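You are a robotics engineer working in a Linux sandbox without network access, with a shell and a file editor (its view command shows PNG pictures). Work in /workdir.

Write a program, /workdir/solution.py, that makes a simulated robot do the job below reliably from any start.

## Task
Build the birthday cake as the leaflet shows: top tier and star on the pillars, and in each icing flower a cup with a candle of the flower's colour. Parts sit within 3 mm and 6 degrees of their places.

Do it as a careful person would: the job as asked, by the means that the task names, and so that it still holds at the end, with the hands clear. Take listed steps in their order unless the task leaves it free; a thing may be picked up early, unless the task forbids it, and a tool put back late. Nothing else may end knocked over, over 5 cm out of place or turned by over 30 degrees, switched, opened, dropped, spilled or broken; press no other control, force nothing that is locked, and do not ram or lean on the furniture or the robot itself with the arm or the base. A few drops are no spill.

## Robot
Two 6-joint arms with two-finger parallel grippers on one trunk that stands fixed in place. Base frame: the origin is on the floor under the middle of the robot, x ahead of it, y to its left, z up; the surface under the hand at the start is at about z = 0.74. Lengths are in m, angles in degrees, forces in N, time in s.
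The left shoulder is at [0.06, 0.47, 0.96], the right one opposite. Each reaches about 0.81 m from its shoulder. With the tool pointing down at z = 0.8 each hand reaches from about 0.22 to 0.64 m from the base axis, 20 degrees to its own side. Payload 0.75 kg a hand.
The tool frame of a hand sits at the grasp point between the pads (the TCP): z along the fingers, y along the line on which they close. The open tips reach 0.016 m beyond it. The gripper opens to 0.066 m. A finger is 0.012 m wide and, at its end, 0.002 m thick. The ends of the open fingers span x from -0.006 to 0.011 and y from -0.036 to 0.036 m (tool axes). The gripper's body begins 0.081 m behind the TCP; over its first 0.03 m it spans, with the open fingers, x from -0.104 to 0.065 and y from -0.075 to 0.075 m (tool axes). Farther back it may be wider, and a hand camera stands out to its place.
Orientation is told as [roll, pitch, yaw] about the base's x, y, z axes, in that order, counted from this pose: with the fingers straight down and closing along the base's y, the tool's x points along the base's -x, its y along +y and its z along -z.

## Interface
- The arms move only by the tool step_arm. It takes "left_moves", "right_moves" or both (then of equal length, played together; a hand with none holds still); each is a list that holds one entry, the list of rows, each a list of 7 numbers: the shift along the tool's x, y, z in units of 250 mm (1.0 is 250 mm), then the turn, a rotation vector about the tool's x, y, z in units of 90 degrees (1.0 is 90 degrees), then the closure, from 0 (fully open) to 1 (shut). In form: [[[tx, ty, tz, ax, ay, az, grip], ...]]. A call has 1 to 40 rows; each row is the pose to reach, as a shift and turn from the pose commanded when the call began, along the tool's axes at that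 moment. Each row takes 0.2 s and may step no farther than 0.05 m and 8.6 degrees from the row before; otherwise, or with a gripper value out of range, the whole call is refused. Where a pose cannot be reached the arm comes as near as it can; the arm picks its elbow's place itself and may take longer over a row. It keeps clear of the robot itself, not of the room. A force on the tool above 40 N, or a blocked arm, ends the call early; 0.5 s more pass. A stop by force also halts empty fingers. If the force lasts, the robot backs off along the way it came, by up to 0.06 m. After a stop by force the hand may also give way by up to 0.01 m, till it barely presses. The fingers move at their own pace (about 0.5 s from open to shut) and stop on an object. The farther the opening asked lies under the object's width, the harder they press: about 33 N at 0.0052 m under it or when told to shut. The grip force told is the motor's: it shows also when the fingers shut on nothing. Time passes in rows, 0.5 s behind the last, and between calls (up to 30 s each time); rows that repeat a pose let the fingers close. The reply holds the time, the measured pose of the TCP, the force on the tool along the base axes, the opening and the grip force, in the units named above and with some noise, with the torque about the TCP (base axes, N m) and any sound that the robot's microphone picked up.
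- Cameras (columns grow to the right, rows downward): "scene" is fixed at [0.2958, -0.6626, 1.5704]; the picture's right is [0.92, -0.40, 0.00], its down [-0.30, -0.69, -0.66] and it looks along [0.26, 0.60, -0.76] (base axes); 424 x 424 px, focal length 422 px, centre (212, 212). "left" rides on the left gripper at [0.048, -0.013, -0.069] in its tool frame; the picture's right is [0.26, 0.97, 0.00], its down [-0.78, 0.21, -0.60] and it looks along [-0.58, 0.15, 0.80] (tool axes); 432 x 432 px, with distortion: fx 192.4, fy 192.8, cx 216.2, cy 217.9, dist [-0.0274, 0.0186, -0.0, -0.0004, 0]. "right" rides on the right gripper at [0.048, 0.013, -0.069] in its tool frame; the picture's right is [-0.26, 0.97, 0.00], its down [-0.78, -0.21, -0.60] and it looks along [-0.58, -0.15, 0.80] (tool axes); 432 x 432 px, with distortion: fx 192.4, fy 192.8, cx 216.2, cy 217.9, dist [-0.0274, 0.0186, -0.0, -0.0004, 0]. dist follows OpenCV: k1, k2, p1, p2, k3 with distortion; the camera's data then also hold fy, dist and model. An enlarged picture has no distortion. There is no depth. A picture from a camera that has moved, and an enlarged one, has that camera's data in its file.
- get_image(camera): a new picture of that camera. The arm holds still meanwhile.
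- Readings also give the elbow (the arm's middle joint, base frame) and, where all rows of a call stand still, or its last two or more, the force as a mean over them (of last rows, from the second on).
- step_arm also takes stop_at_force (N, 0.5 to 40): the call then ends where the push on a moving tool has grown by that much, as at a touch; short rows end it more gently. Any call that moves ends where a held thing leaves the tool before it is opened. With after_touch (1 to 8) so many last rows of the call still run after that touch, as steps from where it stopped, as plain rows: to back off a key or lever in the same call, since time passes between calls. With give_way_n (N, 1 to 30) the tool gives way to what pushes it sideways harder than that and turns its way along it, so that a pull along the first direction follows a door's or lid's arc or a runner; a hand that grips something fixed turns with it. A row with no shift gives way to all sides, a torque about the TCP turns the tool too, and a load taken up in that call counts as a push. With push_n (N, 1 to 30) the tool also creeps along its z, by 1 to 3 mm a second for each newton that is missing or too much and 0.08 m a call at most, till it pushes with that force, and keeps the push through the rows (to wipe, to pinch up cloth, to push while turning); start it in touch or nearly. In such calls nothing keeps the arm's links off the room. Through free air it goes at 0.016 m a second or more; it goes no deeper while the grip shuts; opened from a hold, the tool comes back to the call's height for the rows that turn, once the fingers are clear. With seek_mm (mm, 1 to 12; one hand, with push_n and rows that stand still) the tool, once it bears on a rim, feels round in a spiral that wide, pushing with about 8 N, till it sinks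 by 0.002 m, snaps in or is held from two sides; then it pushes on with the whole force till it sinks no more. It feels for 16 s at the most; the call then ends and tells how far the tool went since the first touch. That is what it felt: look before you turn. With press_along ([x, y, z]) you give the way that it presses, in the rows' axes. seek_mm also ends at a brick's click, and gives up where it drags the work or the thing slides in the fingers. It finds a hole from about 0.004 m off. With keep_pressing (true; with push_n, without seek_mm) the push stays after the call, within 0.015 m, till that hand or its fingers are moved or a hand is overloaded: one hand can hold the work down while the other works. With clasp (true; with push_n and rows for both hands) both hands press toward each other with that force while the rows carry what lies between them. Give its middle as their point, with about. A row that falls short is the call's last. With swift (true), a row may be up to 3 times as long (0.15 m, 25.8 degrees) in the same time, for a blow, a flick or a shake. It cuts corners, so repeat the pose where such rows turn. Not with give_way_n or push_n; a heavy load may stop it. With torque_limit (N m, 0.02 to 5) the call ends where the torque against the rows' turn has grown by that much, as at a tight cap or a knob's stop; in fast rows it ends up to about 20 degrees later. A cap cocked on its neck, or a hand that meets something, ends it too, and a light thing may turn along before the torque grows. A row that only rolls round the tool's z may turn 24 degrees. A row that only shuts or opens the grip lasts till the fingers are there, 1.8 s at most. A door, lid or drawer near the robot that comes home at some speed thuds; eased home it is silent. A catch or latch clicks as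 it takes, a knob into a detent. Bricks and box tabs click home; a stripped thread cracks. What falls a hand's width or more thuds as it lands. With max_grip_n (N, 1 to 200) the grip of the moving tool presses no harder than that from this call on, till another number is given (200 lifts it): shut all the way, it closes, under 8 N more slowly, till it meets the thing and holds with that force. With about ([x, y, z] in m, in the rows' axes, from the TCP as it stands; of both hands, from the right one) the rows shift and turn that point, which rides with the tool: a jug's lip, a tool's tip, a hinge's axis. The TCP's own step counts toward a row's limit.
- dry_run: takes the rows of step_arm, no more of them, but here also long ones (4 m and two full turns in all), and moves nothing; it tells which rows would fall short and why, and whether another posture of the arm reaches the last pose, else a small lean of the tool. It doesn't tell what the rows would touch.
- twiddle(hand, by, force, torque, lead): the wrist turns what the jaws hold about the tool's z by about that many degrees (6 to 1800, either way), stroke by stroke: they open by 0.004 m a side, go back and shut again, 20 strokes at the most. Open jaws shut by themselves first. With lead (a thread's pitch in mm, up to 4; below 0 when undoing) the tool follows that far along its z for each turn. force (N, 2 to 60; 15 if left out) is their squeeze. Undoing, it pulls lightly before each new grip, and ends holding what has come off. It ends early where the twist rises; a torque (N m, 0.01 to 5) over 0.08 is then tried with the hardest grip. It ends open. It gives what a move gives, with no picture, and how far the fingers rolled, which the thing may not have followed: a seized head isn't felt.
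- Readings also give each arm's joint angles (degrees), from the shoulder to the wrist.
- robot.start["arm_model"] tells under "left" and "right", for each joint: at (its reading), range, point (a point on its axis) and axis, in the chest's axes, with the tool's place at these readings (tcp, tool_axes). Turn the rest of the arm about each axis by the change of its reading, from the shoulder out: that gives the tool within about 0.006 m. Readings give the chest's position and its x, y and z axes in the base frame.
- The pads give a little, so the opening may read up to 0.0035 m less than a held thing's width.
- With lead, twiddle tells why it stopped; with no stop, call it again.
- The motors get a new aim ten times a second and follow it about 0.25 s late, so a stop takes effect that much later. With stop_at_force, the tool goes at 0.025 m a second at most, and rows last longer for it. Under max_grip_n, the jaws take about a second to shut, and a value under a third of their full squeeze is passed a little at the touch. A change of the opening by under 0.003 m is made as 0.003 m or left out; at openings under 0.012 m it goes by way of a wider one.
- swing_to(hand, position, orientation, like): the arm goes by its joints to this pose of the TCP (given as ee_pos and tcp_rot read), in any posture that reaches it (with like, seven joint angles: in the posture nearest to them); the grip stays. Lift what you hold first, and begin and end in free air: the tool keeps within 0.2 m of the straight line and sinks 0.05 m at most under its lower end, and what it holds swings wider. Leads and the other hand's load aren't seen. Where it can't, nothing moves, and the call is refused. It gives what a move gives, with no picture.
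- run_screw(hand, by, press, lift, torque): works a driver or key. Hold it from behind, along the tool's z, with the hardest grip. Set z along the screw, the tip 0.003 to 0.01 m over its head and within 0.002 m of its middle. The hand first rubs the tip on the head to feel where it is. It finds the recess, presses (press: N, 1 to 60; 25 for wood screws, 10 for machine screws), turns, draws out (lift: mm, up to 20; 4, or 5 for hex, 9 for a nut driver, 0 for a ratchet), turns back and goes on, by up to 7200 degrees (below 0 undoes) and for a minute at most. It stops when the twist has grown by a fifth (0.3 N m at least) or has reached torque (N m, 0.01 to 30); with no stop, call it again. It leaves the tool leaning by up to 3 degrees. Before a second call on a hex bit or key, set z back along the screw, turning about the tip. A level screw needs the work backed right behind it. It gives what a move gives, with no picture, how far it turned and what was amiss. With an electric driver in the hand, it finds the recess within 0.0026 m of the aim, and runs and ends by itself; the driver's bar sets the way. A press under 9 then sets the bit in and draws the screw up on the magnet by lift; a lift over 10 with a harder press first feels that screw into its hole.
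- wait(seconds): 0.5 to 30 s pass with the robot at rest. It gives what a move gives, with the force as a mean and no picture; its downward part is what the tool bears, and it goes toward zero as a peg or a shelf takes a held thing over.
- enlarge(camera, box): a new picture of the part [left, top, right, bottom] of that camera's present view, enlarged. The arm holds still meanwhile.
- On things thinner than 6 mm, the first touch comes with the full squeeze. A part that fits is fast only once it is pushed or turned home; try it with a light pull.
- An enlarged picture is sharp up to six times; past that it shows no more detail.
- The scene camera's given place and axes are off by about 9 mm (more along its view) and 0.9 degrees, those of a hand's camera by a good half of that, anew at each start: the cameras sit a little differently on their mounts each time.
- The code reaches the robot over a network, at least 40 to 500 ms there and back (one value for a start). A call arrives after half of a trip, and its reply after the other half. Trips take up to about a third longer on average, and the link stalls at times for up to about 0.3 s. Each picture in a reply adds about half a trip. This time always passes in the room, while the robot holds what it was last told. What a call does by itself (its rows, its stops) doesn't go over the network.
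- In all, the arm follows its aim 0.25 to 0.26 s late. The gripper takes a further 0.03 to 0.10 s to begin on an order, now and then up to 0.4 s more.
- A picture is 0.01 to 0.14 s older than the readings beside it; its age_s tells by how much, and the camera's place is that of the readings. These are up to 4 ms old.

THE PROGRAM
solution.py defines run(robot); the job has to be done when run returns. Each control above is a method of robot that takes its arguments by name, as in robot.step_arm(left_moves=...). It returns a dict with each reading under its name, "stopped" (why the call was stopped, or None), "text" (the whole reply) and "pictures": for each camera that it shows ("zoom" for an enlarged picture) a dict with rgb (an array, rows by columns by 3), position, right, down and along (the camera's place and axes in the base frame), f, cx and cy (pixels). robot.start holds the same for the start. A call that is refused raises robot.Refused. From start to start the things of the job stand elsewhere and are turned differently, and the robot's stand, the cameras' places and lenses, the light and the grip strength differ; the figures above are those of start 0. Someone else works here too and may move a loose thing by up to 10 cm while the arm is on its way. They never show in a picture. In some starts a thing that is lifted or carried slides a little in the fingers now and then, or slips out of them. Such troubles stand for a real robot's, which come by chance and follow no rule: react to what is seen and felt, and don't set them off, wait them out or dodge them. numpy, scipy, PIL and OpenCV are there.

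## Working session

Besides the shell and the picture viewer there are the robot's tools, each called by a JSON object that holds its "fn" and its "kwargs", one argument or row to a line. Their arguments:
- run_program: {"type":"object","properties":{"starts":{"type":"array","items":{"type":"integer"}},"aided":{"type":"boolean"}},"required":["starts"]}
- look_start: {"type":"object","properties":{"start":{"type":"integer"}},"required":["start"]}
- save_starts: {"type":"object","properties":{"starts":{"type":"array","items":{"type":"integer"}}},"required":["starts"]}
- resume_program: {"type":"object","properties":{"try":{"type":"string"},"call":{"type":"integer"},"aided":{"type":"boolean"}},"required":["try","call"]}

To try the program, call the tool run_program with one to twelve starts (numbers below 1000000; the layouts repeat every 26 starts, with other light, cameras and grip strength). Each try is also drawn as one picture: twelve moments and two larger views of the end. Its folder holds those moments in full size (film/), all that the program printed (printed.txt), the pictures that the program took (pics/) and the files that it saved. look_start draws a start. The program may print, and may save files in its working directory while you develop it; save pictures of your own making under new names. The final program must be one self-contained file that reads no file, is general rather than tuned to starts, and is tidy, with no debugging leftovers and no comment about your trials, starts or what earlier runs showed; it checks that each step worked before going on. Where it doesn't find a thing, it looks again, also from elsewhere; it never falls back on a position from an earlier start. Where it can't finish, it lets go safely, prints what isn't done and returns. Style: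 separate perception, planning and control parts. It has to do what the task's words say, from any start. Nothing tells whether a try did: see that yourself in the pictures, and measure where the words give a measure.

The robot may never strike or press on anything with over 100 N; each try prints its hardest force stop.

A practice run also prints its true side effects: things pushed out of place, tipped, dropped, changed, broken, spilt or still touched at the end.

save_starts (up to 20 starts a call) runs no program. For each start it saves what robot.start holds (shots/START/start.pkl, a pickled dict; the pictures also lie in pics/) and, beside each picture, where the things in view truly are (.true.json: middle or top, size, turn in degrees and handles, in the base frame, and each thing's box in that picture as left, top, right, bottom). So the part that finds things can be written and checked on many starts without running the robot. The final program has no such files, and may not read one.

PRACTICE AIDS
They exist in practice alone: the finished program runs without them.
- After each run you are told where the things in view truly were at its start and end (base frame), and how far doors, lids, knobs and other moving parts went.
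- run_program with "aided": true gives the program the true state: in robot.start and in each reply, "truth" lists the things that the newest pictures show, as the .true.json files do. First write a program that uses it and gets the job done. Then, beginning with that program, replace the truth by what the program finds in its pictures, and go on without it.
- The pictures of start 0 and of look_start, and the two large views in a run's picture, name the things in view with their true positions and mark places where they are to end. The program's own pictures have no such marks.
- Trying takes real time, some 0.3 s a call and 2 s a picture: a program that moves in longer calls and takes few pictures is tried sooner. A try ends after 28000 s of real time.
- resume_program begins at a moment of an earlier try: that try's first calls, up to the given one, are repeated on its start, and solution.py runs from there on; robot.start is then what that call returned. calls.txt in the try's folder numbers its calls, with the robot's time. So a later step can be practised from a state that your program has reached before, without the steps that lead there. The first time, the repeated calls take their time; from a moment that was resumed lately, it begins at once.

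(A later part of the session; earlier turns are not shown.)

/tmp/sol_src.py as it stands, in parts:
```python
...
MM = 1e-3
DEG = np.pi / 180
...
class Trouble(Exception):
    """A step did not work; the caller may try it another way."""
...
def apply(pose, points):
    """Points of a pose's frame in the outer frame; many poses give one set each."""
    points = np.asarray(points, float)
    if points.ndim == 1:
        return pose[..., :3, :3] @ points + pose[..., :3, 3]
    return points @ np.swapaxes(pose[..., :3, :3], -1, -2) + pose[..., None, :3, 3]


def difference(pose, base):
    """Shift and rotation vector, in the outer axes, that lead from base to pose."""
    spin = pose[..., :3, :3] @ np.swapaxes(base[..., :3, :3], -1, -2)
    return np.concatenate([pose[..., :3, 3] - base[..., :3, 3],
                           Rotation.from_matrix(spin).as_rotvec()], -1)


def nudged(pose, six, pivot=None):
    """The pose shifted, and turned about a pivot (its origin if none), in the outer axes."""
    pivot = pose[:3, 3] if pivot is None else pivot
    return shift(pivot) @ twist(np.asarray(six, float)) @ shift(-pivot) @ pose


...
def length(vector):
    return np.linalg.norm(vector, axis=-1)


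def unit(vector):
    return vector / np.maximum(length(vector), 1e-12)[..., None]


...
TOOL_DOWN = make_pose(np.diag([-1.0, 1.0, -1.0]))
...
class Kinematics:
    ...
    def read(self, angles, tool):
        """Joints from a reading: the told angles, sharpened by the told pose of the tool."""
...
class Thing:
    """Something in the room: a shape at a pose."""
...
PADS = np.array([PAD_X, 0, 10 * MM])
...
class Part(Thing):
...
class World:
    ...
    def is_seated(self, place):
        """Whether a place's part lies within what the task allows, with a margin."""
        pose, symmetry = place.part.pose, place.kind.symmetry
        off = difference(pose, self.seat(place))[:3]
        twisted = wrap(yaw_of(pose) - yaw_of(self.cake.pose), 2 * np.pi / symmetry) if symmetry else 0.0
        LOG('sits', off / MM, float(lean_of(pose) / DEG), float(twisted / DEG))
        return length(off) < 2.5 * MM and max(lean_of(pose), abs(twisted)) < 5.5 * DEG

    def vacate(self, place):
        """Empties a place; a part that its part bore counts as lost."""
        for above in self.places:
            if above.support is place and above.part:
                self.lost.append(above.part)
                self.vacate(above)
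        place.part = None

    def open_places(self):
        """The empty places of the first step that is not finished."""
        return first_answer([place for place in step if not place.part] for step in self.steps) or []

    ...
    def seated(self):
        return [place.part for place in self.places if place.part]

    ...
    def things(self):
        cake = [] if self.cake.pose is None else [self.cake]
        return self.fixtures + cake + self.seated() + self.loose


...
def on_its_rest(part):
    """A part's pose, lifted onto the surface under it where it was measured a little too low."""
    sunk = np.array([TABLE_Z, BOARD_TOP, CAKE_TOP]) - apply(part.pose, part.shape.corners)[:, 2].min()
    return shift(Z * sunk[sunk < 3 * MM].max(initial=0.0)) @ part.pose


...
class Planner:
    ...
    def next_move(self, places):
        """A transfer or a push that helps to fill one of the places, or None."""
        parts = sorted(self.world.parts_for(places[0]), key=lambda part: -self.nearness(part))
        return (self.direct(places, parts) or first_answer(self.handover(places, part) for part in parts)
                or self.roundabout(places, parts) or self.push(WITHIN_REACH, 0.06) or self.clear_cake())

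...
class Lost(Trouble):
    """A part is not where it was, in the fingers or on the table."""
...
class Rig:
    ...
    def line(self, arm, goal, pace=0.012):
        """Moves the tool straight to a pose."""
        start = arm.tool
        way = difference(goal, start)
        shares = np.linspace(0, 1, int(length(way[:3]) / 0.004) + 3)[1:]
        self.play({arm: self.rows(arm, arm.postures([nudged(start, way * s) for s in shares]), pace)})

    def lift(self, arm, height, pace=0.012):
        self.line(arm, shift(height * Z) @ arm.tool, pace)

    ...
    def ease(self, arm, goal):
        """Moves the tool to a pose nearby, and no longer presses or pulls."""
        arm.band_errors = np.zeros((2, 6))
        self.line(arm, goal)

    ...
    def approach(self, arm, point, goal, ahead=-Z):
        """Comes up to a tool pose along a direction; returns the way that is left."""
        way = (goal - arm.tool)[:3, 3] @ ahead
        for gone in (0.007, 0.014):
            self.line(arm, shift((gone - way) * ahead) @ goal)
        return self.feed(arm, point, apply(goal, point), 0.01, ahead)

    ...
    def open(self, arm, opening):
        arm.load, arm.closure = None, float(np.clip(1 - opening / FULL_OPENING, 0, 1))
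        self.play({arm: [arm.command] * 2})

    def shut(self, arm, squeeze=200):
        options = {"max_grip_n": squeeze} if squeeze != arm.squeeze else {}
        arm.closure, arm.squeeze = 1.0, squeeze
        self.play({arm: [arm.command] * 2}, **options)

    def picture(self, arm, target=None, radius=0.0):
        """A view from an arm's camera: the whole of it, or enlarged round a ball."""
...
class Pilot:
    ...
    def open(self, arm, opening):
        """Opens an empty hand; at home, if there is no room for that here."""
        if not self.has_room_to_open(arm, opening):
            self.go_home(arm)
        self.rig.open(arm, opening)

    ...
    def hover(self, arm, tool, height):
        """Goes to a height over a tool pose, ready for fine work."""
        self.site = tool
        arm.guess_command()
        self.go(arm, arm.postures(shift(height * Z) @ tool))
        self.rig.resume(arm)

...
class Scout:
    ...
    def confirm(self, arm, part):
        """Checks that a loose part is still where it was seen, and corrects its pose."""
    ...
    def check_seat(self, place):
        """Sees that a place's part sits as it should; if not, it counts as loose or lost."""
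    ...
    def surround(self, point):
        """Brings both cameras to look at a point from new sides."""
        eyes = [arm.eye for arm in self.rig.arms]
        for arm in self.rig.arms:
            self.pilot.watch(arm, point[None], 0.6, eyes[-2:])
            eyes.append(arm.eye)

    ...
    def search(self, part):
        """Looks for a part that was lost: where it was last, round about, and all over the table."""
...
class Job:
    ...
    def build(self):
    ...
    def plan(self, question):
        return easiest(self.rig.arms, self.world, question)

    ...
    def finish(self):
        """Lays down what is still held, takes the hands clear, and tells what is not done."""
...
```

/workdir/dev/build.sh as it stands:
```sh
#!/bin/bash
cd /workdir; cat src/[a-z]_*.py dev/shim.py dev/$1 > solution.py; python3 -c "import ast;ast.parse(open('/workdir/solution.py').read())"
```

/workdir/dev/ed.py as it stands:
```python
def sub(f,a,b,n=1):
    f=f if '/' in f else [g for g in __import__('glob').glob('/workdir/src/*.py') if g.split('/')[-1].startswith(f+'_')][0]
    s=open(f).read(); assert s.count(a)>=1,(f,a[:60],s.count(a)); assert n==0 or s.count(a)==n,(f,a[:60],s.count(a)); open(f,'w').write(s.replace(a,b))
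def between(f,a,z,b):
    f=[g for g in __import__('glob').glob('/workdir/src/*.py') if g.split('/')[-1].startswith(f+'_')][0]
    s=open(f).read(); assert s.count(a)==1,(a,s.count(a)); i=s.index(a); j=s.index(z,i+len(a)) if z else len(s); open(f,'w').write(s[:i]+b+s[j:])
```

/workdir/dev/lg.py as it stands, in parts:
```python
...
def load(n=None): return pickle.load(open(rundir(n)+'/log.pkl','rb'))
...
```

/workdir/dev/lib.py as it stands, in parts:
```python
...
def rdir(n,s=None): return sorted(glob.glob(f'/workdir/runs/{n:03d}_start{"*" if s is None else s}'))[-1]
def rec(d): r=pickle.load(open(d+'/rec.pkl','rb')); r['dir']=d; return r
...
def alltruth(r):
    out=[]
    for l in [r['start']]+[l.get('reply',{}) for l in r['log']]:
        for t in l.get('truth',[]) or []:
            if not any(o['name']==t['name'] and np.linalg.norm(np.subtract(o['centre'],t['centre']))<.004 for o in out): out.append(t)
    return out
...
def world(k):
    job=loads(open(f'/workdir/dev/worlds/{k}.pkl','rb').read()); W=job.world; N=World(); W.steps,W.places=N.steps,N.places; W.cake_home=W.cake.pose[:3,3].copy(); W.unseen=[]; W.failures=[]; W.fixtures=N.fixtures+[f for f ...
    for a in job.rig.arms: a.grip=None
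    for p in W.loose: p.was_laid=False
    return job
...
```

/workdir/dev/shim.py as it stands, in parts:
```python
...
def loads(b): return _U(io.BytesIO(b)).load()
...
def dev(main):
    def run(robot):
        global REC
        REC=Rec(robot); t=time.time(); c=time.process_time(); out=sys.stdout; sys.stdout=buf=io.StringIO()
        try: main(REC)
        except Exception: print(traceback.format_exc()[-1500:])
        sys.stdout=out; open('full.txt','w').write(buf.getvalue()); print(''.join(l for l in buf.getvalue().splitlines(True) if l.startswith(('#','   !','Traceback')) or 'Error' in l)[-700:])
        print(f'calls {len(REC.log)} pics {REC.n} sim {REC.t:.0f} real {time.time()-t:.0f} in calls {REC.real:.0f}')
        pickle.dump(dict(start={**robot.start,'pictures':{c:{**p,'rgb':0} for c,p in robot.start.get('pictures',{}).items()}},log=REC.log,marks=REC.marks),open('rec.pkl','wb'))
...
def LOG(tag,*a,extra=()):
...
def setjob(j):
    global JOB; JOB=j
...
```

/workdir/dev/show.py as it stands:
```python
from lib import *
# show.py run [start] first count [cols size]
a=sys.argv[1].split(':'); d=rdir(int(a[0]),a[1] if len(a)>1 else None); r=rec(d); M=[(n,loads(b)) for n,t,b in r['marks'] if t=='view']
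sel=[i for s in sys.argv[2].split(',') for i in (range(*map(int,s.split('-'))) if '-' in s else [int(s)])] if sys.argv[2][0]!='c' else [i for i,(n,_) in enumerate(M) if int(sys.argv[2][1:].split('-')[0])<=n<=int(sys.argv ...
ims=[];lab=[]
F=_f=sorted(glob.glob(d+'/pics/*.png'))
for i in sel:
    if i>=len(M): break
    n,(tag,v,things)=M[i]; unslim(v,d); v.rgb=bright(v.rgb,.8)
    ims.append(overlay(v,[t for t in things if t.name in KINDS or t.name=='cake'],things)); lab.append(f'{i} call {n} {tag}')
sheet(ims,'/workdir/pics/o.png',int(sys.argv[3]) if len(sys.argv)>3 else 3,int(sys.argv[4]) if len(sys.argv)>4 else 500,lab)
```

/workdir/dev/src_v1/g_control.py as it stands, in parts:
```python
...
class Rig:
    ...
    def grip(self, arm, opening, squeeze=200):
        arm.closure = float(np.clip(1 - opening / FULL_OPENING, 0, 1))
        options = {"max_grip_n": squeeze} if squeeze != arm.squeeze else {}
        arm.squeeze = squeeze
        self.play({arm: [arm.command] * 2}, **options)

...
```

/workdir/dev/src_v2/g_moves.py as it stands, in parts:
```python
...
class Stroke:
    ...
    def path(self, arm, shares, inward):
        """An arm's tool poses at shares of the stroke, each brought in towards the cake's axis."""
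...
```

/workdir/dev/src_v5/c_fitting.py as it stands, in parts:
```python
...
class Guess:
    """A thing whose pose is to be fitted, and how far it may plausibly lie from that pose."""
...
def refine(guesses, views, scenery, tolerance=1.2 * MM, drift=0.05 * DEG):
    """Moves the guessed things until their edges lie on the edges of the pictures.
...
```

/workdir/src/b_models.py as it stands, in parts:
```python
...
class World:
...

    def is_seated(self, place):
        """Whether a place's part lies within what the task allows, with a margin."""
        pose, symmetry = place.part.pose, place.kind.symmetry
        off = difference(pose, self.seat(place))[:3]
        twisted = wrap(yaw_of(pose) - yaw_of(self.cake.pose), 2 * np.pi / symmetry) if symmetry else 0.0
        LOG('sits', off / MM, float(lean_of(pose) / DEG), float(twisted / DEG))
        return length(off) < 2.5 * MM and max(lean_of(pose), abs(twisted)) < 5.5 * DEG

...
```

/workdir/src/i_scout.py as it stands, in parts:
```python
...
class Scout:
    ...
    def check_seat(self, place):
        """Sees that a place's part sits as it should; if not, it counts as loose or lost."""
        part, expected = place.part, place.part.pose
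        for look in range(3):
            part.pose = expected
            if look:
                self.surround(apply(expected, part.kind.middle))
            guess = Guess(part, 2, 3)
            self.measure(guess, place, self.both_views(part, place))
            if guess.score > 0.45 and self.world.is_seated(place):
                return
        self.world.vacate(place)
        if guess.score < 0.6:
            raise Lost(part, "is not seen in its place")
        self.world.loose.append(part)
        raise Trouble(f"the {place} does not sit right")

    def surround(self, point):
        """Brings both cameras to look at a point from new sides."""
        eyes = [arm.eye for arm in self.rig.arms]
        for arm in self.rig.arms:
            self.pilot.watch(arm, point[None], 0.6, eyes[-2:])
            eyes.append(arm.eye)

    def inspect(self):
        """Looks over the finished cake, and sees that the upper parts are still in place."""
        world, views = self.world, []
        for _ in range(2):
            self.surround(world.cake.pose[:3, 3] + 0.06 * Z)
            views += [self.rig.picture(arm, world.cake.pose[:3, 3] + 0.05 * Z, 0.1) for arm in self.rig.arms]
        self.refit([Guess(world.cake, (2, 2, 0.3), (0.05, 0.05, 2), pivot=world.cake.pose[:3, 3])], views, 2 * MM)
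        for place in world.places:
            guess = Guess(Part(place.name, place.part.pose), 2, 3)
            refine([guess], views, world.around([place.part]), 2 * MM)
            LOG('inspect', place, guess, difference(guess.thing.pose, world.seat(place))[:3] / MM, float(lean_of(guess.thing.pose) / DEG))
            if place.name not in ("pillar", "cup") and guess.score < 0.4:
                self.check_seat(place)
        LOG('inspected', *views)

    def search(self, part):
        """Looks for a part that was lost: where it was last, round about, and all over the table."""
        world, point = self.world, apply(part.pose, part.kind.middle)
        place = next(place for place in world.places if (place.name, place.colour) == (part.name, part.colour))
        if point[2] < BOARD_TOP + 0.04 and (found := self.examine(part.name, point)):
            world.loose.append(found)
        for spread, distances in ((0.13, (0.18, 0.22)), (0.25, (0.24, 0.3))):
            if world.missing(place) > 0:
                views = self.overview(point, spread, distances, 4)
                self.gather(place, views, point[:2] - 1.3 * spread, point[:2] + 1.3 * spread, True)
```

```bash
cd /workdir/dev; grep -n "^def \|^class " ../src/d_finding.py; sed -n '/^def fit_offered/,/^def /p' ../src/d_finding.py; grep -n "@" ../runs/033_start48/full.txt | tail -3 | cut -c1-200; cat x9.py x10.py | head -40
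```

```text
7:def ramp(value, low, high):
11:def likeness(view, colour):
38:class Mosaic:
116:def cake_by_colour(views, around, spread):
125:def frame_of(half_x, half_y, z=0.0):
131:def settle_on_edges(thing, views, scenery, tolerances):
139:def find_fixtures(views, cake):
161:def candidates(views, world, name, colour, low, high, fallen=False):
188:def colour_of(candle, views):
197:def offset_grid(spread, step, axes=(X, Y)):
202:def resting_poses(world, kind, point):
219:def best_fit(guesses, views, scenery, head_start=0.0):
226:def fit_part(name, poses, views, scenery, spread):
233:def fit_again(part, views, scenery):
244:def fit_held(part, tool, views, scenery):
254:def fit_offered(part, tool, own, other):
281:def facing_like(pose, earlier):
288:def sight_cake(view, rough):
300:class Calibration:
def fit_offered(part, tool, own, other):
    """The best fit of a held part in the views of both arms, which disagree a little on where things are.

    It returns the fit as the holding arm has it, and the shift to where the other arm has the part.
    """
    pads, axes = apply(tool, PADS), tool[:3, :3]
    lengthwise = abs(part.pose[:3, 2] @ axes[:, 1]) > 0.7
    spins = (offset_grid(24 * DEG, 8 * DEG, axes.T[::2]) if lengthwise else offset_grid(42 * DEG, 6 * DEG, axes.T[1:2]))
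    swung = np.array([nudged(part.pose, np.r_[0, 0, 0, spin], pads) for spin in spins])
    slides = offset_grid(9 * MM, 1.5 * MM, axes.T[::2])
    misses = offset_grid(4.5 * MM, 1.5 * MM, other.pose[:3, :2].T)
    own_votes, own_shown = overlays(part.shape, swung, slides, own, [], 1 * MM)
    votes, shown = overlays(part.shape, swung, (slides[:, None] + misses).reshape(-1, 3), other, [], 1 * MM)
    shares = (own_votes[..., None] + votes.reshape(len(spins), len(slides), -1)) / (own_shown + shown + 5)[..., None]
    shares *= 1 - 10 * length(slides)[:, None] - 20 * length(misses)
    fits, given = [], other.pose
    for index in np.argsort(-shares.max((1, 2)))[:5]:
        slide, miss = np.unravel_index(shares[index].argmax(), shares[index].shape)
        start = Part(part.name, shift(slides[slide]) @ swung[index])
        guess = Guess(start, (2, 1, 2), 5 if lengthwise else (2, 5, 2), axes, pads)
        other.pose = shift(-misses[miss]) @ given
        settled = refine([guess], [own, other], [], drift=(0.05 * DEG, 0.7 * DEG))[1]
        other.pose = given
        fits.append((guess, apply(given @ inverse(settled), start.centre) - start.centre))
    return max(fits, key=lambda fit: fit[0].score)


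def facing_like(pose, earlier):
267:@1148 1148 TRANSFER left candle 597.3 361.7 775.1; yellow candle 360.9 -63.3 824.8; 0.17 0
278:@1194 1194 PUSH right 84.6 30.8 0.0;
280:@1229 1229 PUSH right 28.2 10.3 0.0;
def main(robot):
    import re
    job=Job(robot); setjob(job); rig=job.rig; L=rig.arms[0]; job.pilot.go_home(rig.arms[1]); job.pilot.go_home(L); rig.open(L,.02); L.guess_command(); rig.resume(L); rng=np.random.default_rng(0); out=[]; K=L.kinematics
    while len(out)<400:
        A=tool_attitude(rng.uniform(-np.pi,np.pi),rng.uniform(0,60)*DEG*(rng.random()<.85),rng.uniform(-np.pi,np.pi)); y=rng.uniform(0,.55); z=rng.choice([.75,.755,.76,.77,.79,.81])
        if rng.random()<.7: P=shift(np.c_[np.linspace(.28,.28-.004*33,34),[y]*34,[z]*34])@A
        else: P=shift(np.c_[[rng.uniform(.13,.23)]*34,[y]*34,np.linspace(.88,.88-.004*33,34)])@A
        q=K.joints(P)
        if np.isnan(q).any(): continue
        poses=np.concatenate([K.nominal(np.linspace(L.q,K.nominal_joints(shift(.06*Z)@P[0]),6)[1:]),P])
        if np.isnan(poses).any(): continue
        steps=difference(inverse(L.command)@poses,np.eye(4))/np.repeat([.25,np.pi/2],3)
        try: r=robot.dry_run(left_moves=[np.c_[steps,[0.7]*len(steps)].tolist()])
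        except robot.Refused as e: print(e); continue
        out.append((P,r['text']))
    pickle.dump(out,open('guard.pkl','wb')); print('#',out[0][1][:300])
run=dev(main)
def main(robot):
    job=Job(robot); setjob(job); rig=job.rig; a=rig.arms[1]
    rig.travel(a,[np.array([0,25,85,0,70,0])*DEG])
    def series(name,six,n,rows=1):
        six=np.array(six,float)*np.repeat([MM,DEG],3); u=unit(six)
        rig.play({a:[a.command@twist(u*(.003 if six[:3].any() else 1.5*DEG)*k) for k in (1,2)]}); out=[]
        for i in range(n):
            T=a.tool; rig.play({a:[a.command@twist(six)]*rows})
            d=difference(inverse(T)@a.tool,np.eye(4)); out.append(d@u/(MM if six[:3].any() else DEG))
        print(name,' '.join(f'{v:.2f}' for v in out),'mean',np.mean(out).round(3))
    series('y .25',[0,.25,0,0,0,0],30)
    series('y .5',[0,.5,0,0,0,0],20)
    series('y -1',[0,-1,0,0,0,0],20)
    series('y -1.3',[0,-1.3,0,0,0,0],20)
    series('y 2.5',[0,2.5,0,0,0,0],12)
    series('y -.25 x3',[0,-.25,0,0,0,0],24,3)
    series('rz .15',[0,0,0,0,0,.15],30)
    series('rz -.9',[0,0,0,0,0,-.9],14)
    series('x .25',[.25,0,0,0,0,0],30)
run=dev(main)
```

```bash
cd /workdir/dev; cat > e9.py <<'EOF'
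from ed import *
sub('d','''def facing_like(pose, earlier):''','''def fit_seated(world, places, views):
    """Fits of the parts of some places, in views whose cameras are first set right by the cake itself."""
    scenery, cake = world.things(), world.cake
    for tolerance in (4 * MM, 2 * MM):
        marks = [Guess(Thing(thing.name, thing.shape, thing.pose), 0.05, 0.05)
                 for thing in [cake] + world.seated() if thing.name != "candle"]
        for view, pose in zip(views, refine(marks, views, scenery, tolerance, 1 * DEG)):
            view.pose = pose
    guesses = [Guess(Part(place.name, place.part.pose), 1, 4, pivot=place.part.pose[:3, 3]) for place in places]
    parts = [place.part for place in places]
    scenery = [thing for thing in scenery if thing not in parts] + [guess.thing for guess in guesses]
    for tolerance in (2 * MM, 1 * MM):
        refine(guesses + marks[:1], views, scenery, tolerance, 0.2 * DEG)
    return guesses


def facing_like(pose, earlier):''')
between('i','''        self.world.vacate(place)
        if guess.score < 0.6:''','''    def surround(''','''        self.reject(place, guess)

    def reject(self, place, guess):
        """Counts a place's part as loose, or as lost if the last fit does not show it."""
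        part = place.part
        self.world.vacate(place)
        if guess.score < 0.6:
            raise Lost(part, "is not seen in its place")
        part.pose = guess.thing.pose
        self.world.loose.append(part)
        raise Trouble(f"the {place} does not sit right")

''')
between('i','''    def inspect(self):''','''    def search(self, part):''','''    def look_over(self, places, middle, radius):
        """Views places from four sides; returns those whose parts seem amiss, each with its fit."""
        views = []
        for _ in range(2):
            self.surround(middle)
            views += [self.rig.picture(arm, middle, radius) for arm in self.rig.arms]
        fits = zip(places, fit_seated(self.world, places, views))
        LOG('inspected', *views)
        return [(place, fit) for place, fit in fits if LOG('fit', place, fit) or fit.score < 0.6 or not self.world.is_seat(place, fit.thing.pose)]

    def inspect(self):
        """Looks over the upper parts of the finished cake, and more closely at those that seem amiss."""
        upper = [place for place in self.world.places if place.name not in ("pillar", "cup")]
        for suspect, _ in self.look_over(upper, self.world.cake.pose[:3, 3] + 0.05 * Z, 0.1):
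            for place, fit in self.look_over([suspect], apply(suspect.part.pose, suspect.kind.middle), 0.06):
                if fit.score > 0.7:
                    self.reject(place, fit)
                self.check_seat(place)

''')
sub('i','self.world.is_seated(place)','self.world.is_seat(place, part.pose)')
sub('b','''    def is_seated(self, place):
        """Whether a place's part lies within what the task allows, with a margin."""
        pose, symmetry = place.part.pose, place.kind.symmetry
''','''    def is_seat(self, place, pose):
        """Whether a pose of a place's part is within what the task allows, with a margin."""
        symmetry = place.kind.symmetry
''')
EOF
python3 e9.py; sed -n '/^def visible_edges/,/^def edges_across/p' ../src/c_fitting.py; grep -n is_seated *.py ../src/*.py
```

```text
def visible_edges(thing, view, scenery):
    """Edge points of a thing that a view should show, with their pixels and normals there."""
    points, along = thing.shape.edges(apply(inverse(thing.pose), view.eye))
    points, along = apply(thing.pose, points), along @ thing.pose[:3, :3].T
    pixels = view.project(points)
    keep = view.contains(pixels) & (points[:, 2] > TABLE_Z - 2 * MM)
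    points, along, pixels = points[keep], along[keep], pixels[keep]
    steps = np.minimum(RAY_STEPS, 0.8 * length(view.eye - points)[:, None])
    rays = points[:, None] + unit(view.eye - points)[:, None] * steps[..., None]
    keep = clearance([thing], rays, 0.0).min(1) > -0.15 * MM
    others = [t for t in [*scenery, *view.occluders] if t is not thing]
    keep[keep] = clearance(others, rays[keep], 0.0).min(1) > -0.6 * MM
    points, along, pixels = points[keep], along[keep], pixels[keep]
    slopes = view.slopes(points)
    direction = (slopes @ along[..., None])[..., 0]
    weights = np.clip(length(direction) * length(view.eye - points) / view.focal, 0, 1)
    normals = unit(direction)[:, ::-1] * [1, -1]
    return points, pixels, normals, slopes, weights


def edges_across(view, pixels, normals, reach):
e9.py:53:sub('i','self.world.is_seated(place)','self.world.is_seat(place, part.pose)')
e9.py:54:sub('b','''    def is_seated(self, place):
```

```bash
cd /workdir/dev; cat > xr.py <<'EOF'
def main(robot):
    r=pickle.load(open(f'/workdir/runs/{RUN}/rec.pkl','rb')); job=loads([m for m in r['marks'] if m[1] in('move','surveyed') and m[0]==CALL][-1][2]); job.rig.robot=robot; setjob(job)
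    job.__dict__.setdefault('pusher',None); job.STEPS=NSTEPS; job.build()
    if NSTEPS>50: job.finish()
    print('# setbacks',job.setbacks,'undone',[str(p) for p in job.world.places if not p.part][:3])
run=dev(main)
EOF
cat > res.sh <<'EOF'
#!/bin/bash
cd /workdir/dev; (echo "RUN,CALL,NSTEPS='$1',$2,$3"; cat xr.py) > x0.py; ./build.sh x0.py
EOF
chmod +x res.sh; grep -n "@" ../runs/033_start49/full.txt | sed -n 5,9p | cut -c1-160; ./res.sh 033_start49 368 3
```

```text
68:@368 368 TRANSFER left cup 484.2 278.0 759.3; cup 482.6 31.9 822.0; 0.21 0
75:@398 398 TRANSFER left cup 497.2 242.3 760.5; cup 482.6 31.9 822.0; 0.20 0
81:f: [0.90/262] @418 418 TRANSFER left cup 482.6 249.0 759.1; cup 482.6 31.9 822.0; 0.20 0
88:@446 446 TRANSFER left cup 478.1 235.3 760.3; cup 482.6 31.9 822.0; 0.21 0
95:@474 474 TRANSFER left cup 470.6 216.8 759.7; cup 482.6 31.9 822.0; 0.21 0
```

{"fn": "resume_program", "kwargs": {
  "try": "033_start49",
  "call": 368,
  "aided": true
}}

```text
start 49: the program ran to its end; ended at 608 s after 55 calls; force stops 0; side effects: none; picture: runs/034_start49/film.png
truly, at the start (base frame, m): iced birthday cake middle [0.537, 0.003, 0.781], turned -150.0 degrees; spiked pillar middle [0.463, -0.226, 0.789], turned -89.0 degrees; spiked pillar middle [0.523, -0.225, 0.789], turned -89.0 degrees; spiked pillar middle [0.463, -0.281, 0.789], turned -89.0 degrees; spiked pillar middle [0.523, -0.28, 0.789], turned -89.0 degrees; separator plate middle [0.638, -0.253, 0.774], turned -89.0 degrees; small top tier middle [0.52, -0.357, 0.784], turned -89.0 degrees; gold star topper middle [0.67, -0.353, 0.774], turned -89.0 degrees; pink striped candle middle [0.562, 0.356, 0.773], turned -85.0 degrees; candle cup middle [0.685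, 0.367, 0.747], turned 163.0 degrees; blue striped candle middle [0.633, 0.296, 0.773], turned -85.0 degrees; candle cup middle [0.437, 0.407, 0.747], turned 107.0 degrees; yellow striped candle middle [0.573, 0.226, 0.773], turned -85.0 degrees; candle cup middle [0.366, 0.263, 0.747], turned -130.0 degrees; pink striped candle middle [0.638, 0.232, 0.773], turned -85.0 degrees; candle cup middle [0.479, 0.281, 0.76], turned -95.0 degrees
truly, at the end (base frame, m): iced birthday cake middle [0.537, 0.004, 0.781], turned -150.0 degrees; spiked pillar middle [0.547, 0.039, 0.832], turned 51.0 degrees; spiked pillar middle [0.573, -0.006, 0.832], turned 51.0 degrees; spiked pillar middle [0.527, -0.032, 0.832], turned 118.0 degrees; spiked pillar middle [0.502, 0.013, 0.832], turned 89.0 degrees; separator plate middle [0.638, -0.253, 0.774], turned -89.0 degrees; small top tier middle [0.519, -0.357, 0.784], turned -89.0 degrees; gold star topper middle [0.669, -0.353, 0.774], turned -89.0 degrees; pink striped candle middle [0.565, 0.353, 0.773], turned -70.0 degrees; candle cup middle [0.685, 0.367, 0.747], turned 163.0 degrees; blue striped candle middle [0.634, 0.293, 0.773], turned -85.0 degrees; candle cup middle [0.437, 0.407, 0.747], turned 107.0 degrees; yellow striped candle middle [0.574, 0.224, 0.773], turned -87.0 degrees; candle cup middle [0.366, 0.263, 0.747], turned -130.0 degrees; pink striped candle middle [0.639, 0.228, 0.773], turned -89.0 degrees; candle cup middle [0.478, 0.28, 0.76], turned -108.0 degrees
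# setbacks 3 undone ['cup', 'cup', 'cup']

calls 55 pics 3 sim 608 real 42 in calls 36
```

```bash
cd /workdir; cat runs/034_start49/full.txt | cut -c1-420
```

```text
@0 0 TRANSFER left cup 484.2 278.0 759.3; cup 482.6 31.9 822.0; 0.21 0
5 confirm [0.94/107] 0.1 -0.6 1.4 / 0.1 -0.2 1.2;
d: 0.3 -0.0 10.4; 0 d: 0.1 -0.1 4.7; 0 d: 0.4 -0.1 1.7; 0 d: -0.1 0.0 -0.3; 0 12 gripped cup -3.0 0.0 -5.7 / -0.0 0.5 0.6; 0.0138
u: -0.5 -0.0 -0.0; 1.87 u: -0.8 -0.0 0.2; 4.26 u: -1.2 0.2 0.7; 7.23 u: -1.3 0.3 0.9; 10.32 Setback: a cup sticks in its hole.
19 SETBACK a cup sticks in its hole
@19 19 TRANSFER left cup 484.3 276.2 760.9; cup 482.6 31.9 822.0; 0.21 0
23 confirm [0.94/107] -1.7 0.0 -0.3 / -0.1 -0.4 25.0;
d: 0.6 0.2 11.5; 0 d: 0.3 0.3 5.6; 0 d: -0.8 -0.2 2.1; 0 d: -0.6 -0.2 -0.7; 0 30 gripped cup -1.6 0.9 -5.0 / 0.6 0.8 0.9; 0.0134
u: -0.3 0.7 0.4; 2.12 u: -1.6 1.1 0.5; 4.44 u: -2.5 0.3 1.3; 6.66 u: -2.1 0.0 1.8; 9.30 Setback: a cup sticks in its hole.
37 SETBACK a cup sticks in its hole
@37 37 TRANSFER left cup 482.4 275.9 762.7; cup 482.6 31.9 822.0; 0.21 0
41 confirm [0.96/107] 0.4 -0.8 -1.6 / 0.0 -0.8 1.6;
d: 1.0 -0.0 13.2; 0 d: 1.0 0.4 5.8; 0 d: 1.0 -0.5 2.6; 0 d: -0.1 -0.1 -0.2; 0 48 gripped cup -0.3 0.1 -0.8 / -0.0 -0.9 0.6; 0.0138
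u: -2.0 -0.4 -0.1; 1.99 u: -2.0 -0.8 -0.1; 4.44 u: -1.1 -0.1 0.3; 7.41 u: -0.8 1.3 0.6; 10.33 Setback: a cup sticks in its hole.
55 SETBACK a cup sticks in its hole
# setbacks 3 undone ['cup', 'cup', 'cup']
```

```bash
cd /workdir/dev; cat > t64.py <<'EOF'
from lib import *
import re
for d in sorted(glob.glob('/workdir/runs/0[23][0-9]_*')):
    if int(os.path.basename(d)[:3])<28 or not os.path.exists(d+'/rec.pkl'): continue
    L=open(d+'/full.txt').read().split('\n'); r=None
    for i,l in enumerate(L):
        m=re.search(r'(\d+) TRANSFER (\w+) cup (\S+) (\S+) (\S+);',l)
        if m and 757<float(m[5])<764:
            g=re.search(r'(\d+) gripped cup (.*?); (\S+)',' '.join(L[i+1:i+4]))
            if not g: continue
            r=r or rec(d); n=int(g[1]); h=m[2]; rp=r['log'][n-1]['reply']; R=Rotation.from_euler('xyz',rp[h+'_tcp_rot'],degrees=True).as_matrix()@TOOL_DOWN[:3,:3]
            p=np.array(rp[h+'_ee_pos']); rad=unit((p-[.06,.47 if h=='left' else -.47,0])*[1,1,0])
            p0=np.array(r['log'][n-2]['reply'][h+'_ee_pos']); p1=np.array(r['log'][n]['reply'][h+'_ee_pos'])
            print(os.path.basename(d)[:3],d.split('start')[1],n,h[0],m[3],m[4],'shut',((p-p0)/MM).round(1),'open',g[3],'tilt',round(float(np.degrees(np.arccos(-R[2,2])))),'y.rad',round(abs(R[:,1]@rad),2),'yz',round(R[2,1]*57.3,1),'next dz',round((p1-p)[2]/MM,1))
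EOF
python3 t64.py
```

```text
030 41 380 l 303.0 178.2 shut [ 0.2 -0.2  0. ] open 0.0136 tilt 13 y.rad 0.05 yz 3.1 next dz 35.5
030 41 420 l 346.2 250.8 shut [ 0.  -0.3  0.2] open 0.0143 tilt 19 y.rad 0.02 yz -1.0 next dz 36.2
030 42 406 l 404.4 201.2 shut [-0.3 -0.2 -0.3] open 0.0146 tilt 17 y.rad 0.07 yz 1.4 next dz 35.7
030 43 365 l 509.5 80.3 shut [ 0.  -0.1  0. ] open 0.0139 tilt 37 y.rad 0.9 yz -0.6 next dz 39.9
030 43 439 r 445.2 146.1 shut [ 0.  -0.1 -0.1] open 0.0139 tilt 46 y.rad 0.32 yz 1.6 next dz 32.3
033 49 380 l 484.2 278.0 shut [-2.7 -0.2 -5.5] open 0.0134 tilt 17 y.rad 0.12 yz 1.7 next dz 23.6
033 49 410 l 497.2 242.3 shut [ 1.6  0.8 -3.4] open 0.0128 tilt 22 y.rad 0.14 yz -0.8 next dz 1.1
033 49 429 l 482.6 249.0 shut [ 0.5  0.4 -0.1] open 0.0144 tilt 19 y.rad 0.04 yz 0.0 next dz 5.0
033 49 457 l 478.1 235.3 shut [ 0.5  0.3 -0.1] open 0.0144 tilt 17 y.rad 0.02 yz 1.2 next dz 6.8
033 49 486 l 470.6 216.8 shut [-2.3  0.2 -4.6] open 0.0138 tilt 18 y.rad 0.05 yz 1.8 next dz 6.4
033 49 515 l 476.7 207.2 shut [0.2 0.  0. ] open 0.0144 tilt 17 y.rad 0.0 yz 1.1 next dz 6.5
033 49 541 l 462.6 212.8 shut [-0.4  0.1 -1. ] open 0.0144 tilt 16 y.rad 0.01 yz 0.8 next dz 10.9
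033 49 900 l 464.1 190.2 shut [-1.1  1.2 -2.4] open 0.0134 tilt 15 y.rad 0.04 yz -0.6 next dz 21.5
033 49 1230 l 472.4 181.6 shut [-0.5 -0.5 -0.2] open 0.0144 tilt 18 y.rad 0.14 yz -2.9 next dz 17.3
033 50 372 l 346.9 182.6 shut [-0.5 -0.2 -0.2] open 0.0145 tilt 16 y.rad 0.2 yz -0.2 next dz 36.4
033 51 372 l 414.2 316.5 shut [-0.4 -0.4 -0.4] open 0.0135 tilt 16 y.rad 0.13 yz -1.4 next dz 35.6
033 51 410 l 348.9 251.4 shut [-0.5  0.3 -0.7] open 0.0145 tilt 17 y.rad 0.08 yz -1.6 next dz 35.6
033 59 369 l 517.6 182.1 shut [-0.2  0.6 -1.6] open 0.0132 tilt 31 y.rad 0.96 yz -0.3 next dz 36.5
034 49 12 l 484.2 278.0 shut [-2.8 -0.1 -5.3] open 0.0138 tilt 17 y.rad 0.13 yz 1.1 next dz 0.0
034 49 30 l 484.3 276.2 shut [-0.9  1.1 -4.2] open 0.0134 tilt 17 y.rad 0.05 yz 1.7 next dz 0.4
034 49 48 l 482.4 275.9 shut [ 0.   0.2 -0.8] open 0.0138 tilt 13 y.rad 0.57 yz 1.5 next dz -0.1
```

```bash
cd /workdir/dev; ls -d ../runs/*start23 ../runs/*start49 ../runs/*start75 2>/dev/null; cat > t65.py <<'EOF'
from lib import *
r=rec(rdir(33,49)); last=None
for i,l in enumerate([dict(reply=r['start'])]+r['log']):
    for t in l.get('reply',{}).get('truth',[]) or []:
        if 'cup' in t['name'] and .755<t['centre'][2]<.81:
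            s=(t['centre'],t['tilt'],t['yaw'])
            if s!=last: print(i,s)
            last=s
T=alltruth(r); print([t for t in T if 'board' in t['name']][:3])
EOF
python3 t65.py | cut -c1-600 | head -40; grep -n "cup" ../runs/033_start49/full.txt | grep -v "examined\|inspect" | sed -n '28,70p' | cut -c1-60,100-230 | head -50
```

```text
../runs/012_start23
../runs/033_start49
../runs/034_start49
0 ([0.479, 0.281, 0.76], 0, -95.0)
380 ([0.479, 0.28, 0.761], 1, -95.0)
381 ([0.478, 0.28, 0.783], 3, -136.0)
382 ([0.483, 0.276, 0.783], 3, -134.0)
383 ([0.493, 0.247, 0.76], 5, -126.0)
384 ([0.492, 0.247, 0.76], 4, -126.0)
385 ([0.492, 0.246, 0.76], 4, -118.0)
386 ([0.492, 0.246, 0.76], 5, -127.0)
410 ([0.49, 0.249, 0.759], 2, -122.0)
411 ([0.478, 0.253, 0.76], 3, -120.0)
412 ([0.478, 0.253, 0.76], 3, -125.0)
429 ([0.478, 0.252, 0.76], 3, -125.0)
430 ([0.468, 0.259, 0.765], 4, -126.0)
431 ([0.469, 0.258, 0.765], 3, -129.0)
432 ([0.473, 0.239, 0.759], 1, -133.0)
433 ([0.473, 0.239, 0.759], 0, -114.0)
434 ([0.473, 0.239, 0.759], 0, -119.0)
435 ([0.473, 0.239, 0.759], 0, -114.0)
436 ([0.473, 0.239, 0.759], 0, -131.0)
437 ([0.473, 0.239, 0.759], 0, -137.0)
438 ([0.473, 0.239, 0.759], 0, -118.0)
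439 ([0.473, 0.239, 0.759], 0, -126.0)
464 ([0.466, 0.22, 0.759], 1, -118.0)
465 ([0.467, 0.22, 0.759], 1, -136.0)
466 ([0.466, 0.22, 0.759], 1, -115.0)
467 ([0.467, 0.22, 0.759], 1, -119.0)
468 ([0.467, 0.22, 0.759], 1, -116.0)
469 ([0.466, 0.22, 0.759], 0, -136.0)
492 ([0.472, 0.211, 0.76], 0, -137.0)
493 ([0.472, 0.211, 0.76], 0, -138.0)
494 ([0.472, 0.211, 0.76], 0, -128.0)
495 ([0.472, 0.211, 0.76], 0, -115.0)
496 ([0.472, 0.211, 0.76], 0, -126.0)
515 ([0.473, 0.211, 0.76], 0, -126.0)
516 ([0.465, 0.216, 0.765], 2, -125.0)
517 ([0.461, 0.216, 0.762], 4, -119.0)
518 ([0.458, 0.216, 0.761], 2, -137.0)
519 ([0.458, 0.216, 0.76], 1, -121.0)
520 ([0.458, 0.216, 0.76], 1, -140.0)
522 ([0.458, 0.216, 0.76], 1, -131.0)
114:544 SETBACK a cup slipped out of the fingers
123:@629 629 TRANSFER left cup 443.5 405.2 745.7; cup 540.2 
125:d: 0.2 0.7 10.1; 0 d: -0.3 0.5 4.8; 0 d: 0.4 0.6 2.5; 0 -0.2 -0.1 / 0.1 -0.4 -0.0; 0.0134
135:@658 658 TRANSFER left cup 391.3 408.3 1121.5; cup 484.3
145:@672 672 TRANSFER left cup 391.7 407.3 1123.5; cup 482.2
155:@690 690 TRANSFER left cup 390.6 405.9 1121.8; cup 484.4
165:@706 706 TRANSFER left cup 391.7 406.8 1123.0; LAY 496.9
168:@721 721 TRANSFER left cup 498.4 231.5 770.5; cup 543.2 
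170:d: 0.1 0.3 10.8; 0 d: -0.3 0.6 5.4; 0 d: 0.0 0.1 2.8; 0 -0.8 0.1 / 0.3 -0.1 -0.1; 0.0134
180:@749 749 TRANSFER left cup 390.7 408.7 1122.4; cup 543.7
190:@765 765 TRANSFER left cup 391.1 408.1 1121.9; cup 484.4
200:@780 780 TRANSFER left cup 391.8 409.2 1121.6; cup 482.2
210:@799 799 TRANSFER left cup 391.6 406.6 1122.1; LAY 541.7
213:@813 813 TRANSFER left cup 543.2 236.6 766.8; cup 542.7 
215:d: -0.1 -2.3 16.7; 0 d: -1.2 -1.5 7.4; 0 d: -0.6 -1.3 4.4.3; 4.37 824 blocked cup 0.7 -0.5 4.3 / -0.4 -1.0 -0.3;
216:Setback: a cup could not be taken.
217:826 SETBACK a cup could not be taken
224:@888 888 TRANSFER left cup 464.1 190.2 762.7; cup 484.5 
226:d: -0.5 1.1 8.9; 0 d: 0.7 -0.0 3.8; 0 d: 0.2 -0.6 1.1; 01.4 1.0 -3.2 / 0.6 0.5 0.3; 0.0134
228:Setback: a cup slipped out of the fingers.
229:903 SETBACK a cup slipped out of the fingers
233:@932 932 TRANSFER left cup 595.0 474.2 746.8; cup 542.7 
235:d: 0.9 -0.2 12.0; 0 d: 1.4 -0.4 5.8; 0 d: 1.0 -0.6 2.9; ; 2.63 d: 0.8 -0.1 1.8; 4.39 946 gripped cup -0.2 -1.0 1.1 / 0.1 -0.4 -0.6; 0.0141
245:@964 964 TRANSFER left cup 376.2 411.7 1118.5; cup 481.8
255:@980 980 TRANSFER left cup 377.3 409.9 1118.4; cup 485.6
265:@996 996 TRANSFER left cup 377.1 409.8 1119.0; cup 486.0
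275:@1013 1013 TRANSFER left cup 377.3 410.2 1119.8; LAY 339
278:@1025 1025 TRANSFER left cup 339.2 40.1 746.3; cup 543.0
280:d: 0.3 -2.1 10.9; 0 d: 0.4 -1.0 4.3; 0 d: -0.1 0.5 0.7; ; 3.80 d: 0.3 -0.4 0.1; 3.48 1038 gripped cup -0.1 0.1 -1.9 / -0.5 -0.4 -0.1; 0.0144
290:@1056 1056 TRANSFER left cup 376.3 411.4 1120.8; cup 543
300:@1072 1072 TRANSFER left cup 376.6 412.5 1121.1; cup 484
310:@1089 1089 TRANSFER left cup 375.8 411.2 1121.6; cup 482
320:@1106 1106 TRANSFER left cup 375.8 410.4 1121.5; LAY 260
324:Setback: a cup is no longer where it was.
325:1119 SETBACK a cup is no longer where it was
329:@1155 1155 TRANSFER left cup 370.4 260.5 745.4; cup 542.
331:Setback: a cup is no longer where it was.
332:1159 SETBACK a cup is no longer where it was
339:@1218 1218 TRANSFER left cup 472.4 181.6 762.5; cup 484.
341:d: -0.7 0.2 7.9; 0 d: -1.1 0.3 4.0; 0 d: 0.2 0.1 2.6; 0..7; 0 1230 gripped cup -0.9 -0.2 -0.9 / 0.1 0.6 -0.8; 0.0144
343:Setback: a cup slipped out of the fingers.
344:1233 SETBACK a cup slipped out of the fingers
353:@1303 1303 TRANSFER left cup 691.9 362.2 746.4; HAND 430
```

```bash
cd /workdir/dev; python3 show.py 34:49 0,1,2 3 520
```

```text
(no output)
```

View /workdir/pics/o.png

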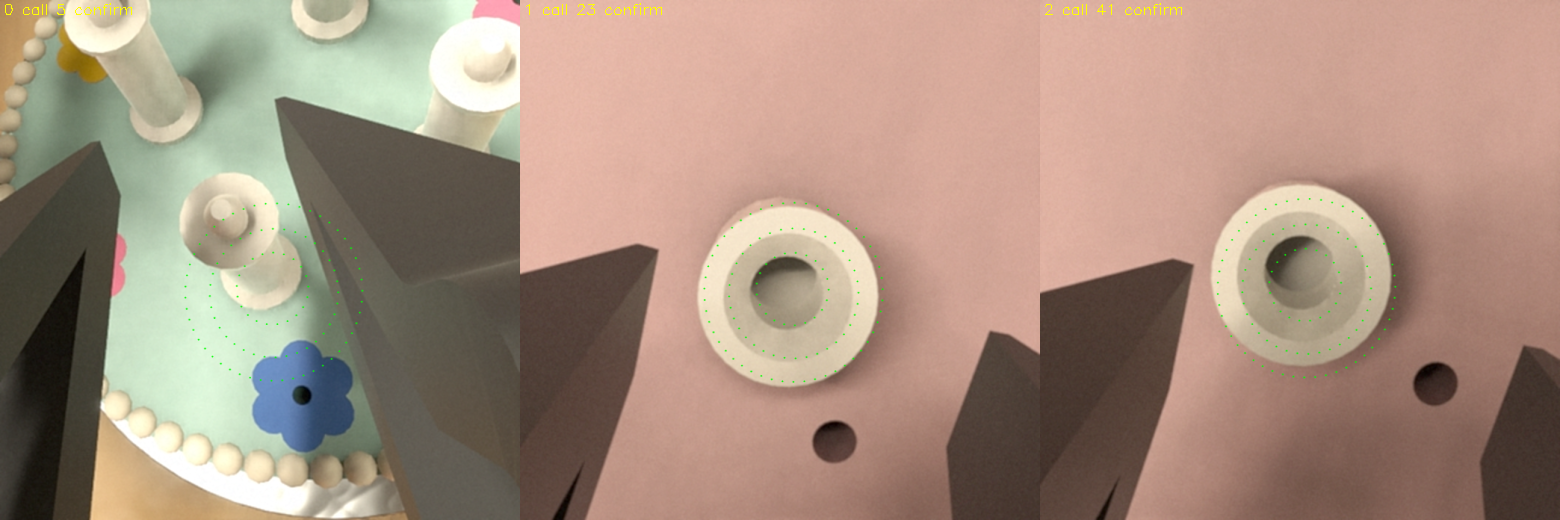

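```bash
cd /workdir/dev; cat > x12.py <<'EOF'
def main(robot):
    r=pickle.load(open(f'/workdir/runs/033_start49/rec.pkl','rb')); job=loads([m for m in r['marks'] if m[1]=='move' and m[0]==368][-1][2]); job.rig.robot=robot; setjob(job)
    rig,w=job.rig,job.world; places=w.open_places(); tr=job.plan(lambda p:p.next_move(places)); arm,part,grip=tr.arm,tr.part,tr.grip
    def cup():
        rig.picture(arm); t=min((t for t in robot.truth if 'cup' in t['name']),key=lambda t:length(t['centre']-part.centre)); return t['centre'],t['tilt'],t['yaw']
    def F(): return next(l['reply']['left_force'] for l in robot.log[::-1] if 'left_force' in l['reply'])
    rig.open(arm,grip.opening)
    for how in HOWS:
        job.pilot.hover(arm,on_its_rest(part)@tr.grasp,part.kind.rise); job.scout.confirm(arm,part); goal=part.pose@tr.grasp
        rig.approach(arm,PADS,goal); f0=F(); rig.shut(arm,how[0]); print('\n#',how,(difference(arm.tool,goal)[:3]/MM).round(1),arm.opening,f0,F(),cup()); start=arm.tool; c=part.centre
        for k in range(8):
            s=(-1)**k; up=(arm.tool-start)[2,3]+(3*MM if arm.held_down<5*MM else 0)
            six=np.r_[0,0,up,0,0,0]+{'':np.zeros(6),'twist':np.r_[0,0,0,0,0,s*8*DEG],'side':np.r_[[X,Y,-X,-Y][k%4]*2*MM,0,0,0],'rock':np.r_[0,0,0,[X,Y,-X,-Y][k%4]*3*DEG]}[how[1]]
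            rig.line(arm,nudged(start,six,c)); print('#  ',(difference(arm.tool,start)[:3]/MM).round(1),round(arm.held_down/MM,1),arm.opening,*([F(),cup()] if k%2 else []))
            if (arm.tool-start)[2,3]>9*MM: break
        rig.ease(arm,goal); rig.open(arm,grip.opening); rig.lift(arm,part.kind.rise)
run=dev(main)
EOF
(echo "HOWS=[(5,''),(200,'twist'),(200,'side'),(200,'rock')]"; cat x12.py) > x0.py; sed -i "s/\[-700:\])/[-300:])/" shim.py; ./build.sh x0.py
```

```text
(no output)
```

{"fn": "resume_program", "kwargs": {
  "try": "033_start49",
  "call": 368,
  "aided": true
}}

```text
start 49: the program ran to its end; ended at 564 s after 17 calls; force stops 0; side effects: cake holder4 is still touched; picture: runs/035_start49/film.png
truly, at the start (base frame, m): iced birthday cake middle [0.537, 0.003, 0.781], turned -150.0 degrees; spiked pillar middle [0.463, -0.226, 0.789], turned -89.0 degrees; spiked pillar middle [0.523, -0.225, 0.789], turned -89.0 degrees; spiked pillar middle [0.463, -0.281, 0.789], turned -89.0 degrees; spiked pillar middle [0.523, -0.28, 0.789], turned -89.0 degrees; separator plate middle [0.638, -0.253, 0.774], turned -89.0 degrees; small top tier middle [0.52, -0.357, 0.784], turned -89.0 degrees; gold star topper middle [0.67, -0.353, 0.774], turned -89.0 degrees; pink striped candle middle [0.562, 0.356, 0.773], turned -85.0 degrees; candle cup middle [0.685, 0.367, 0.747], turned 163.0 degrees; blue striped candle middle [0.633, 0.296, 0.773], turned -85.0 degrees; candle cup middle [0.437, 0.407, 0.747], turned 107.0 degrees; yellow striped candle middle [0.573, 0.226, 0.773], turned -85.0 degrees; candle cup middle [0.366, 0.263, 0.747], turned -130.0 degrees; pink striped candle middle [0.638, 0.232, 0.773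], turned -85.0 degrees; candle cup middle [0.479, 0.281, 0.76], turned -95.0 degrees
truly, at the end (base frame, m): iced birthday cake middle [0.537, 0.004, 0.781], turned -150.0 degrees; spiked pillar middle [0.547, 0.039, 0.832], turned 51.0 degrees; spiked pillar middle [0.573, -0.006, 0.832], turned 51.0 degrees; spiked pillar middle [0.527, -0.032, 0.832], turned 118.0 degrees; spiked pillar middle [0.502, 0.013, 0.832], turned 89.0 degrees; separator plate middle [0.638, -0.253, 0.774], turned -89.0 degrees; small top tier middle [0.519, -0.357, 0.784], turned -89.0 degrees; gold star topper middle [0.669, -0.353, 0.774], turned -89.0 degrees; candle cup middle [0.587, 0.478, 0.747], turned -124.0 degrees; pink striped candle middle [0.567, 0.352, 0.773], turned -81.0 degrees; blue striped candle middle [0.639, 0.294, 0.773], turned -84.0 degrees; candle cup middle [0.437, 0.407, 0.747], turned 107.0 degrees; yellow striped candle middle [0.582, 0.223, 0.773], turned -86.0 degrees; candle cup middle [0.366, 0.263, 0.747], turned -130.0 degrees; pink striped candle middle [0.646, 0.23, 0.773], turned -85.0 degrees; candle cup middle [0.489, 0.276, 0.76], turned -155.0 degrees
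ow 1 (left hand): the held thing left the tool; the commanded pose is now the measured one ["left joints allow a turn about the tool's z of: [180.0, -160.0]", 'stopped in row 1 (left hand): the held thing left the tool; the commanded pose is now the measured one']
Traceback (most recent call last):

calls 17 pics 3 sim 564 real 13 in calls 11
```

```bash
cd /workdir; grep "^#\|Error\|Trace" runs/035_start49/full.txt | cut -c1-200
```

```text
# (5, '') [-1.5 -1.1 -4.1] 0.0144 [-17.3, 7.9, 3.3] [-6.9, 7.0, 2.1] ([0.479, 0.279, 0.76], 1, -101.0)
#   [-0.7  0.3  0.5] 3.2 0.0144
#   [-0.1 -1.3  2.8] 2.6 0.0147 [20.3, -11.2, -3.3] ([0.482, 0.278, 0.76], 8, -131.0)
Traceback (most recent call last):
```

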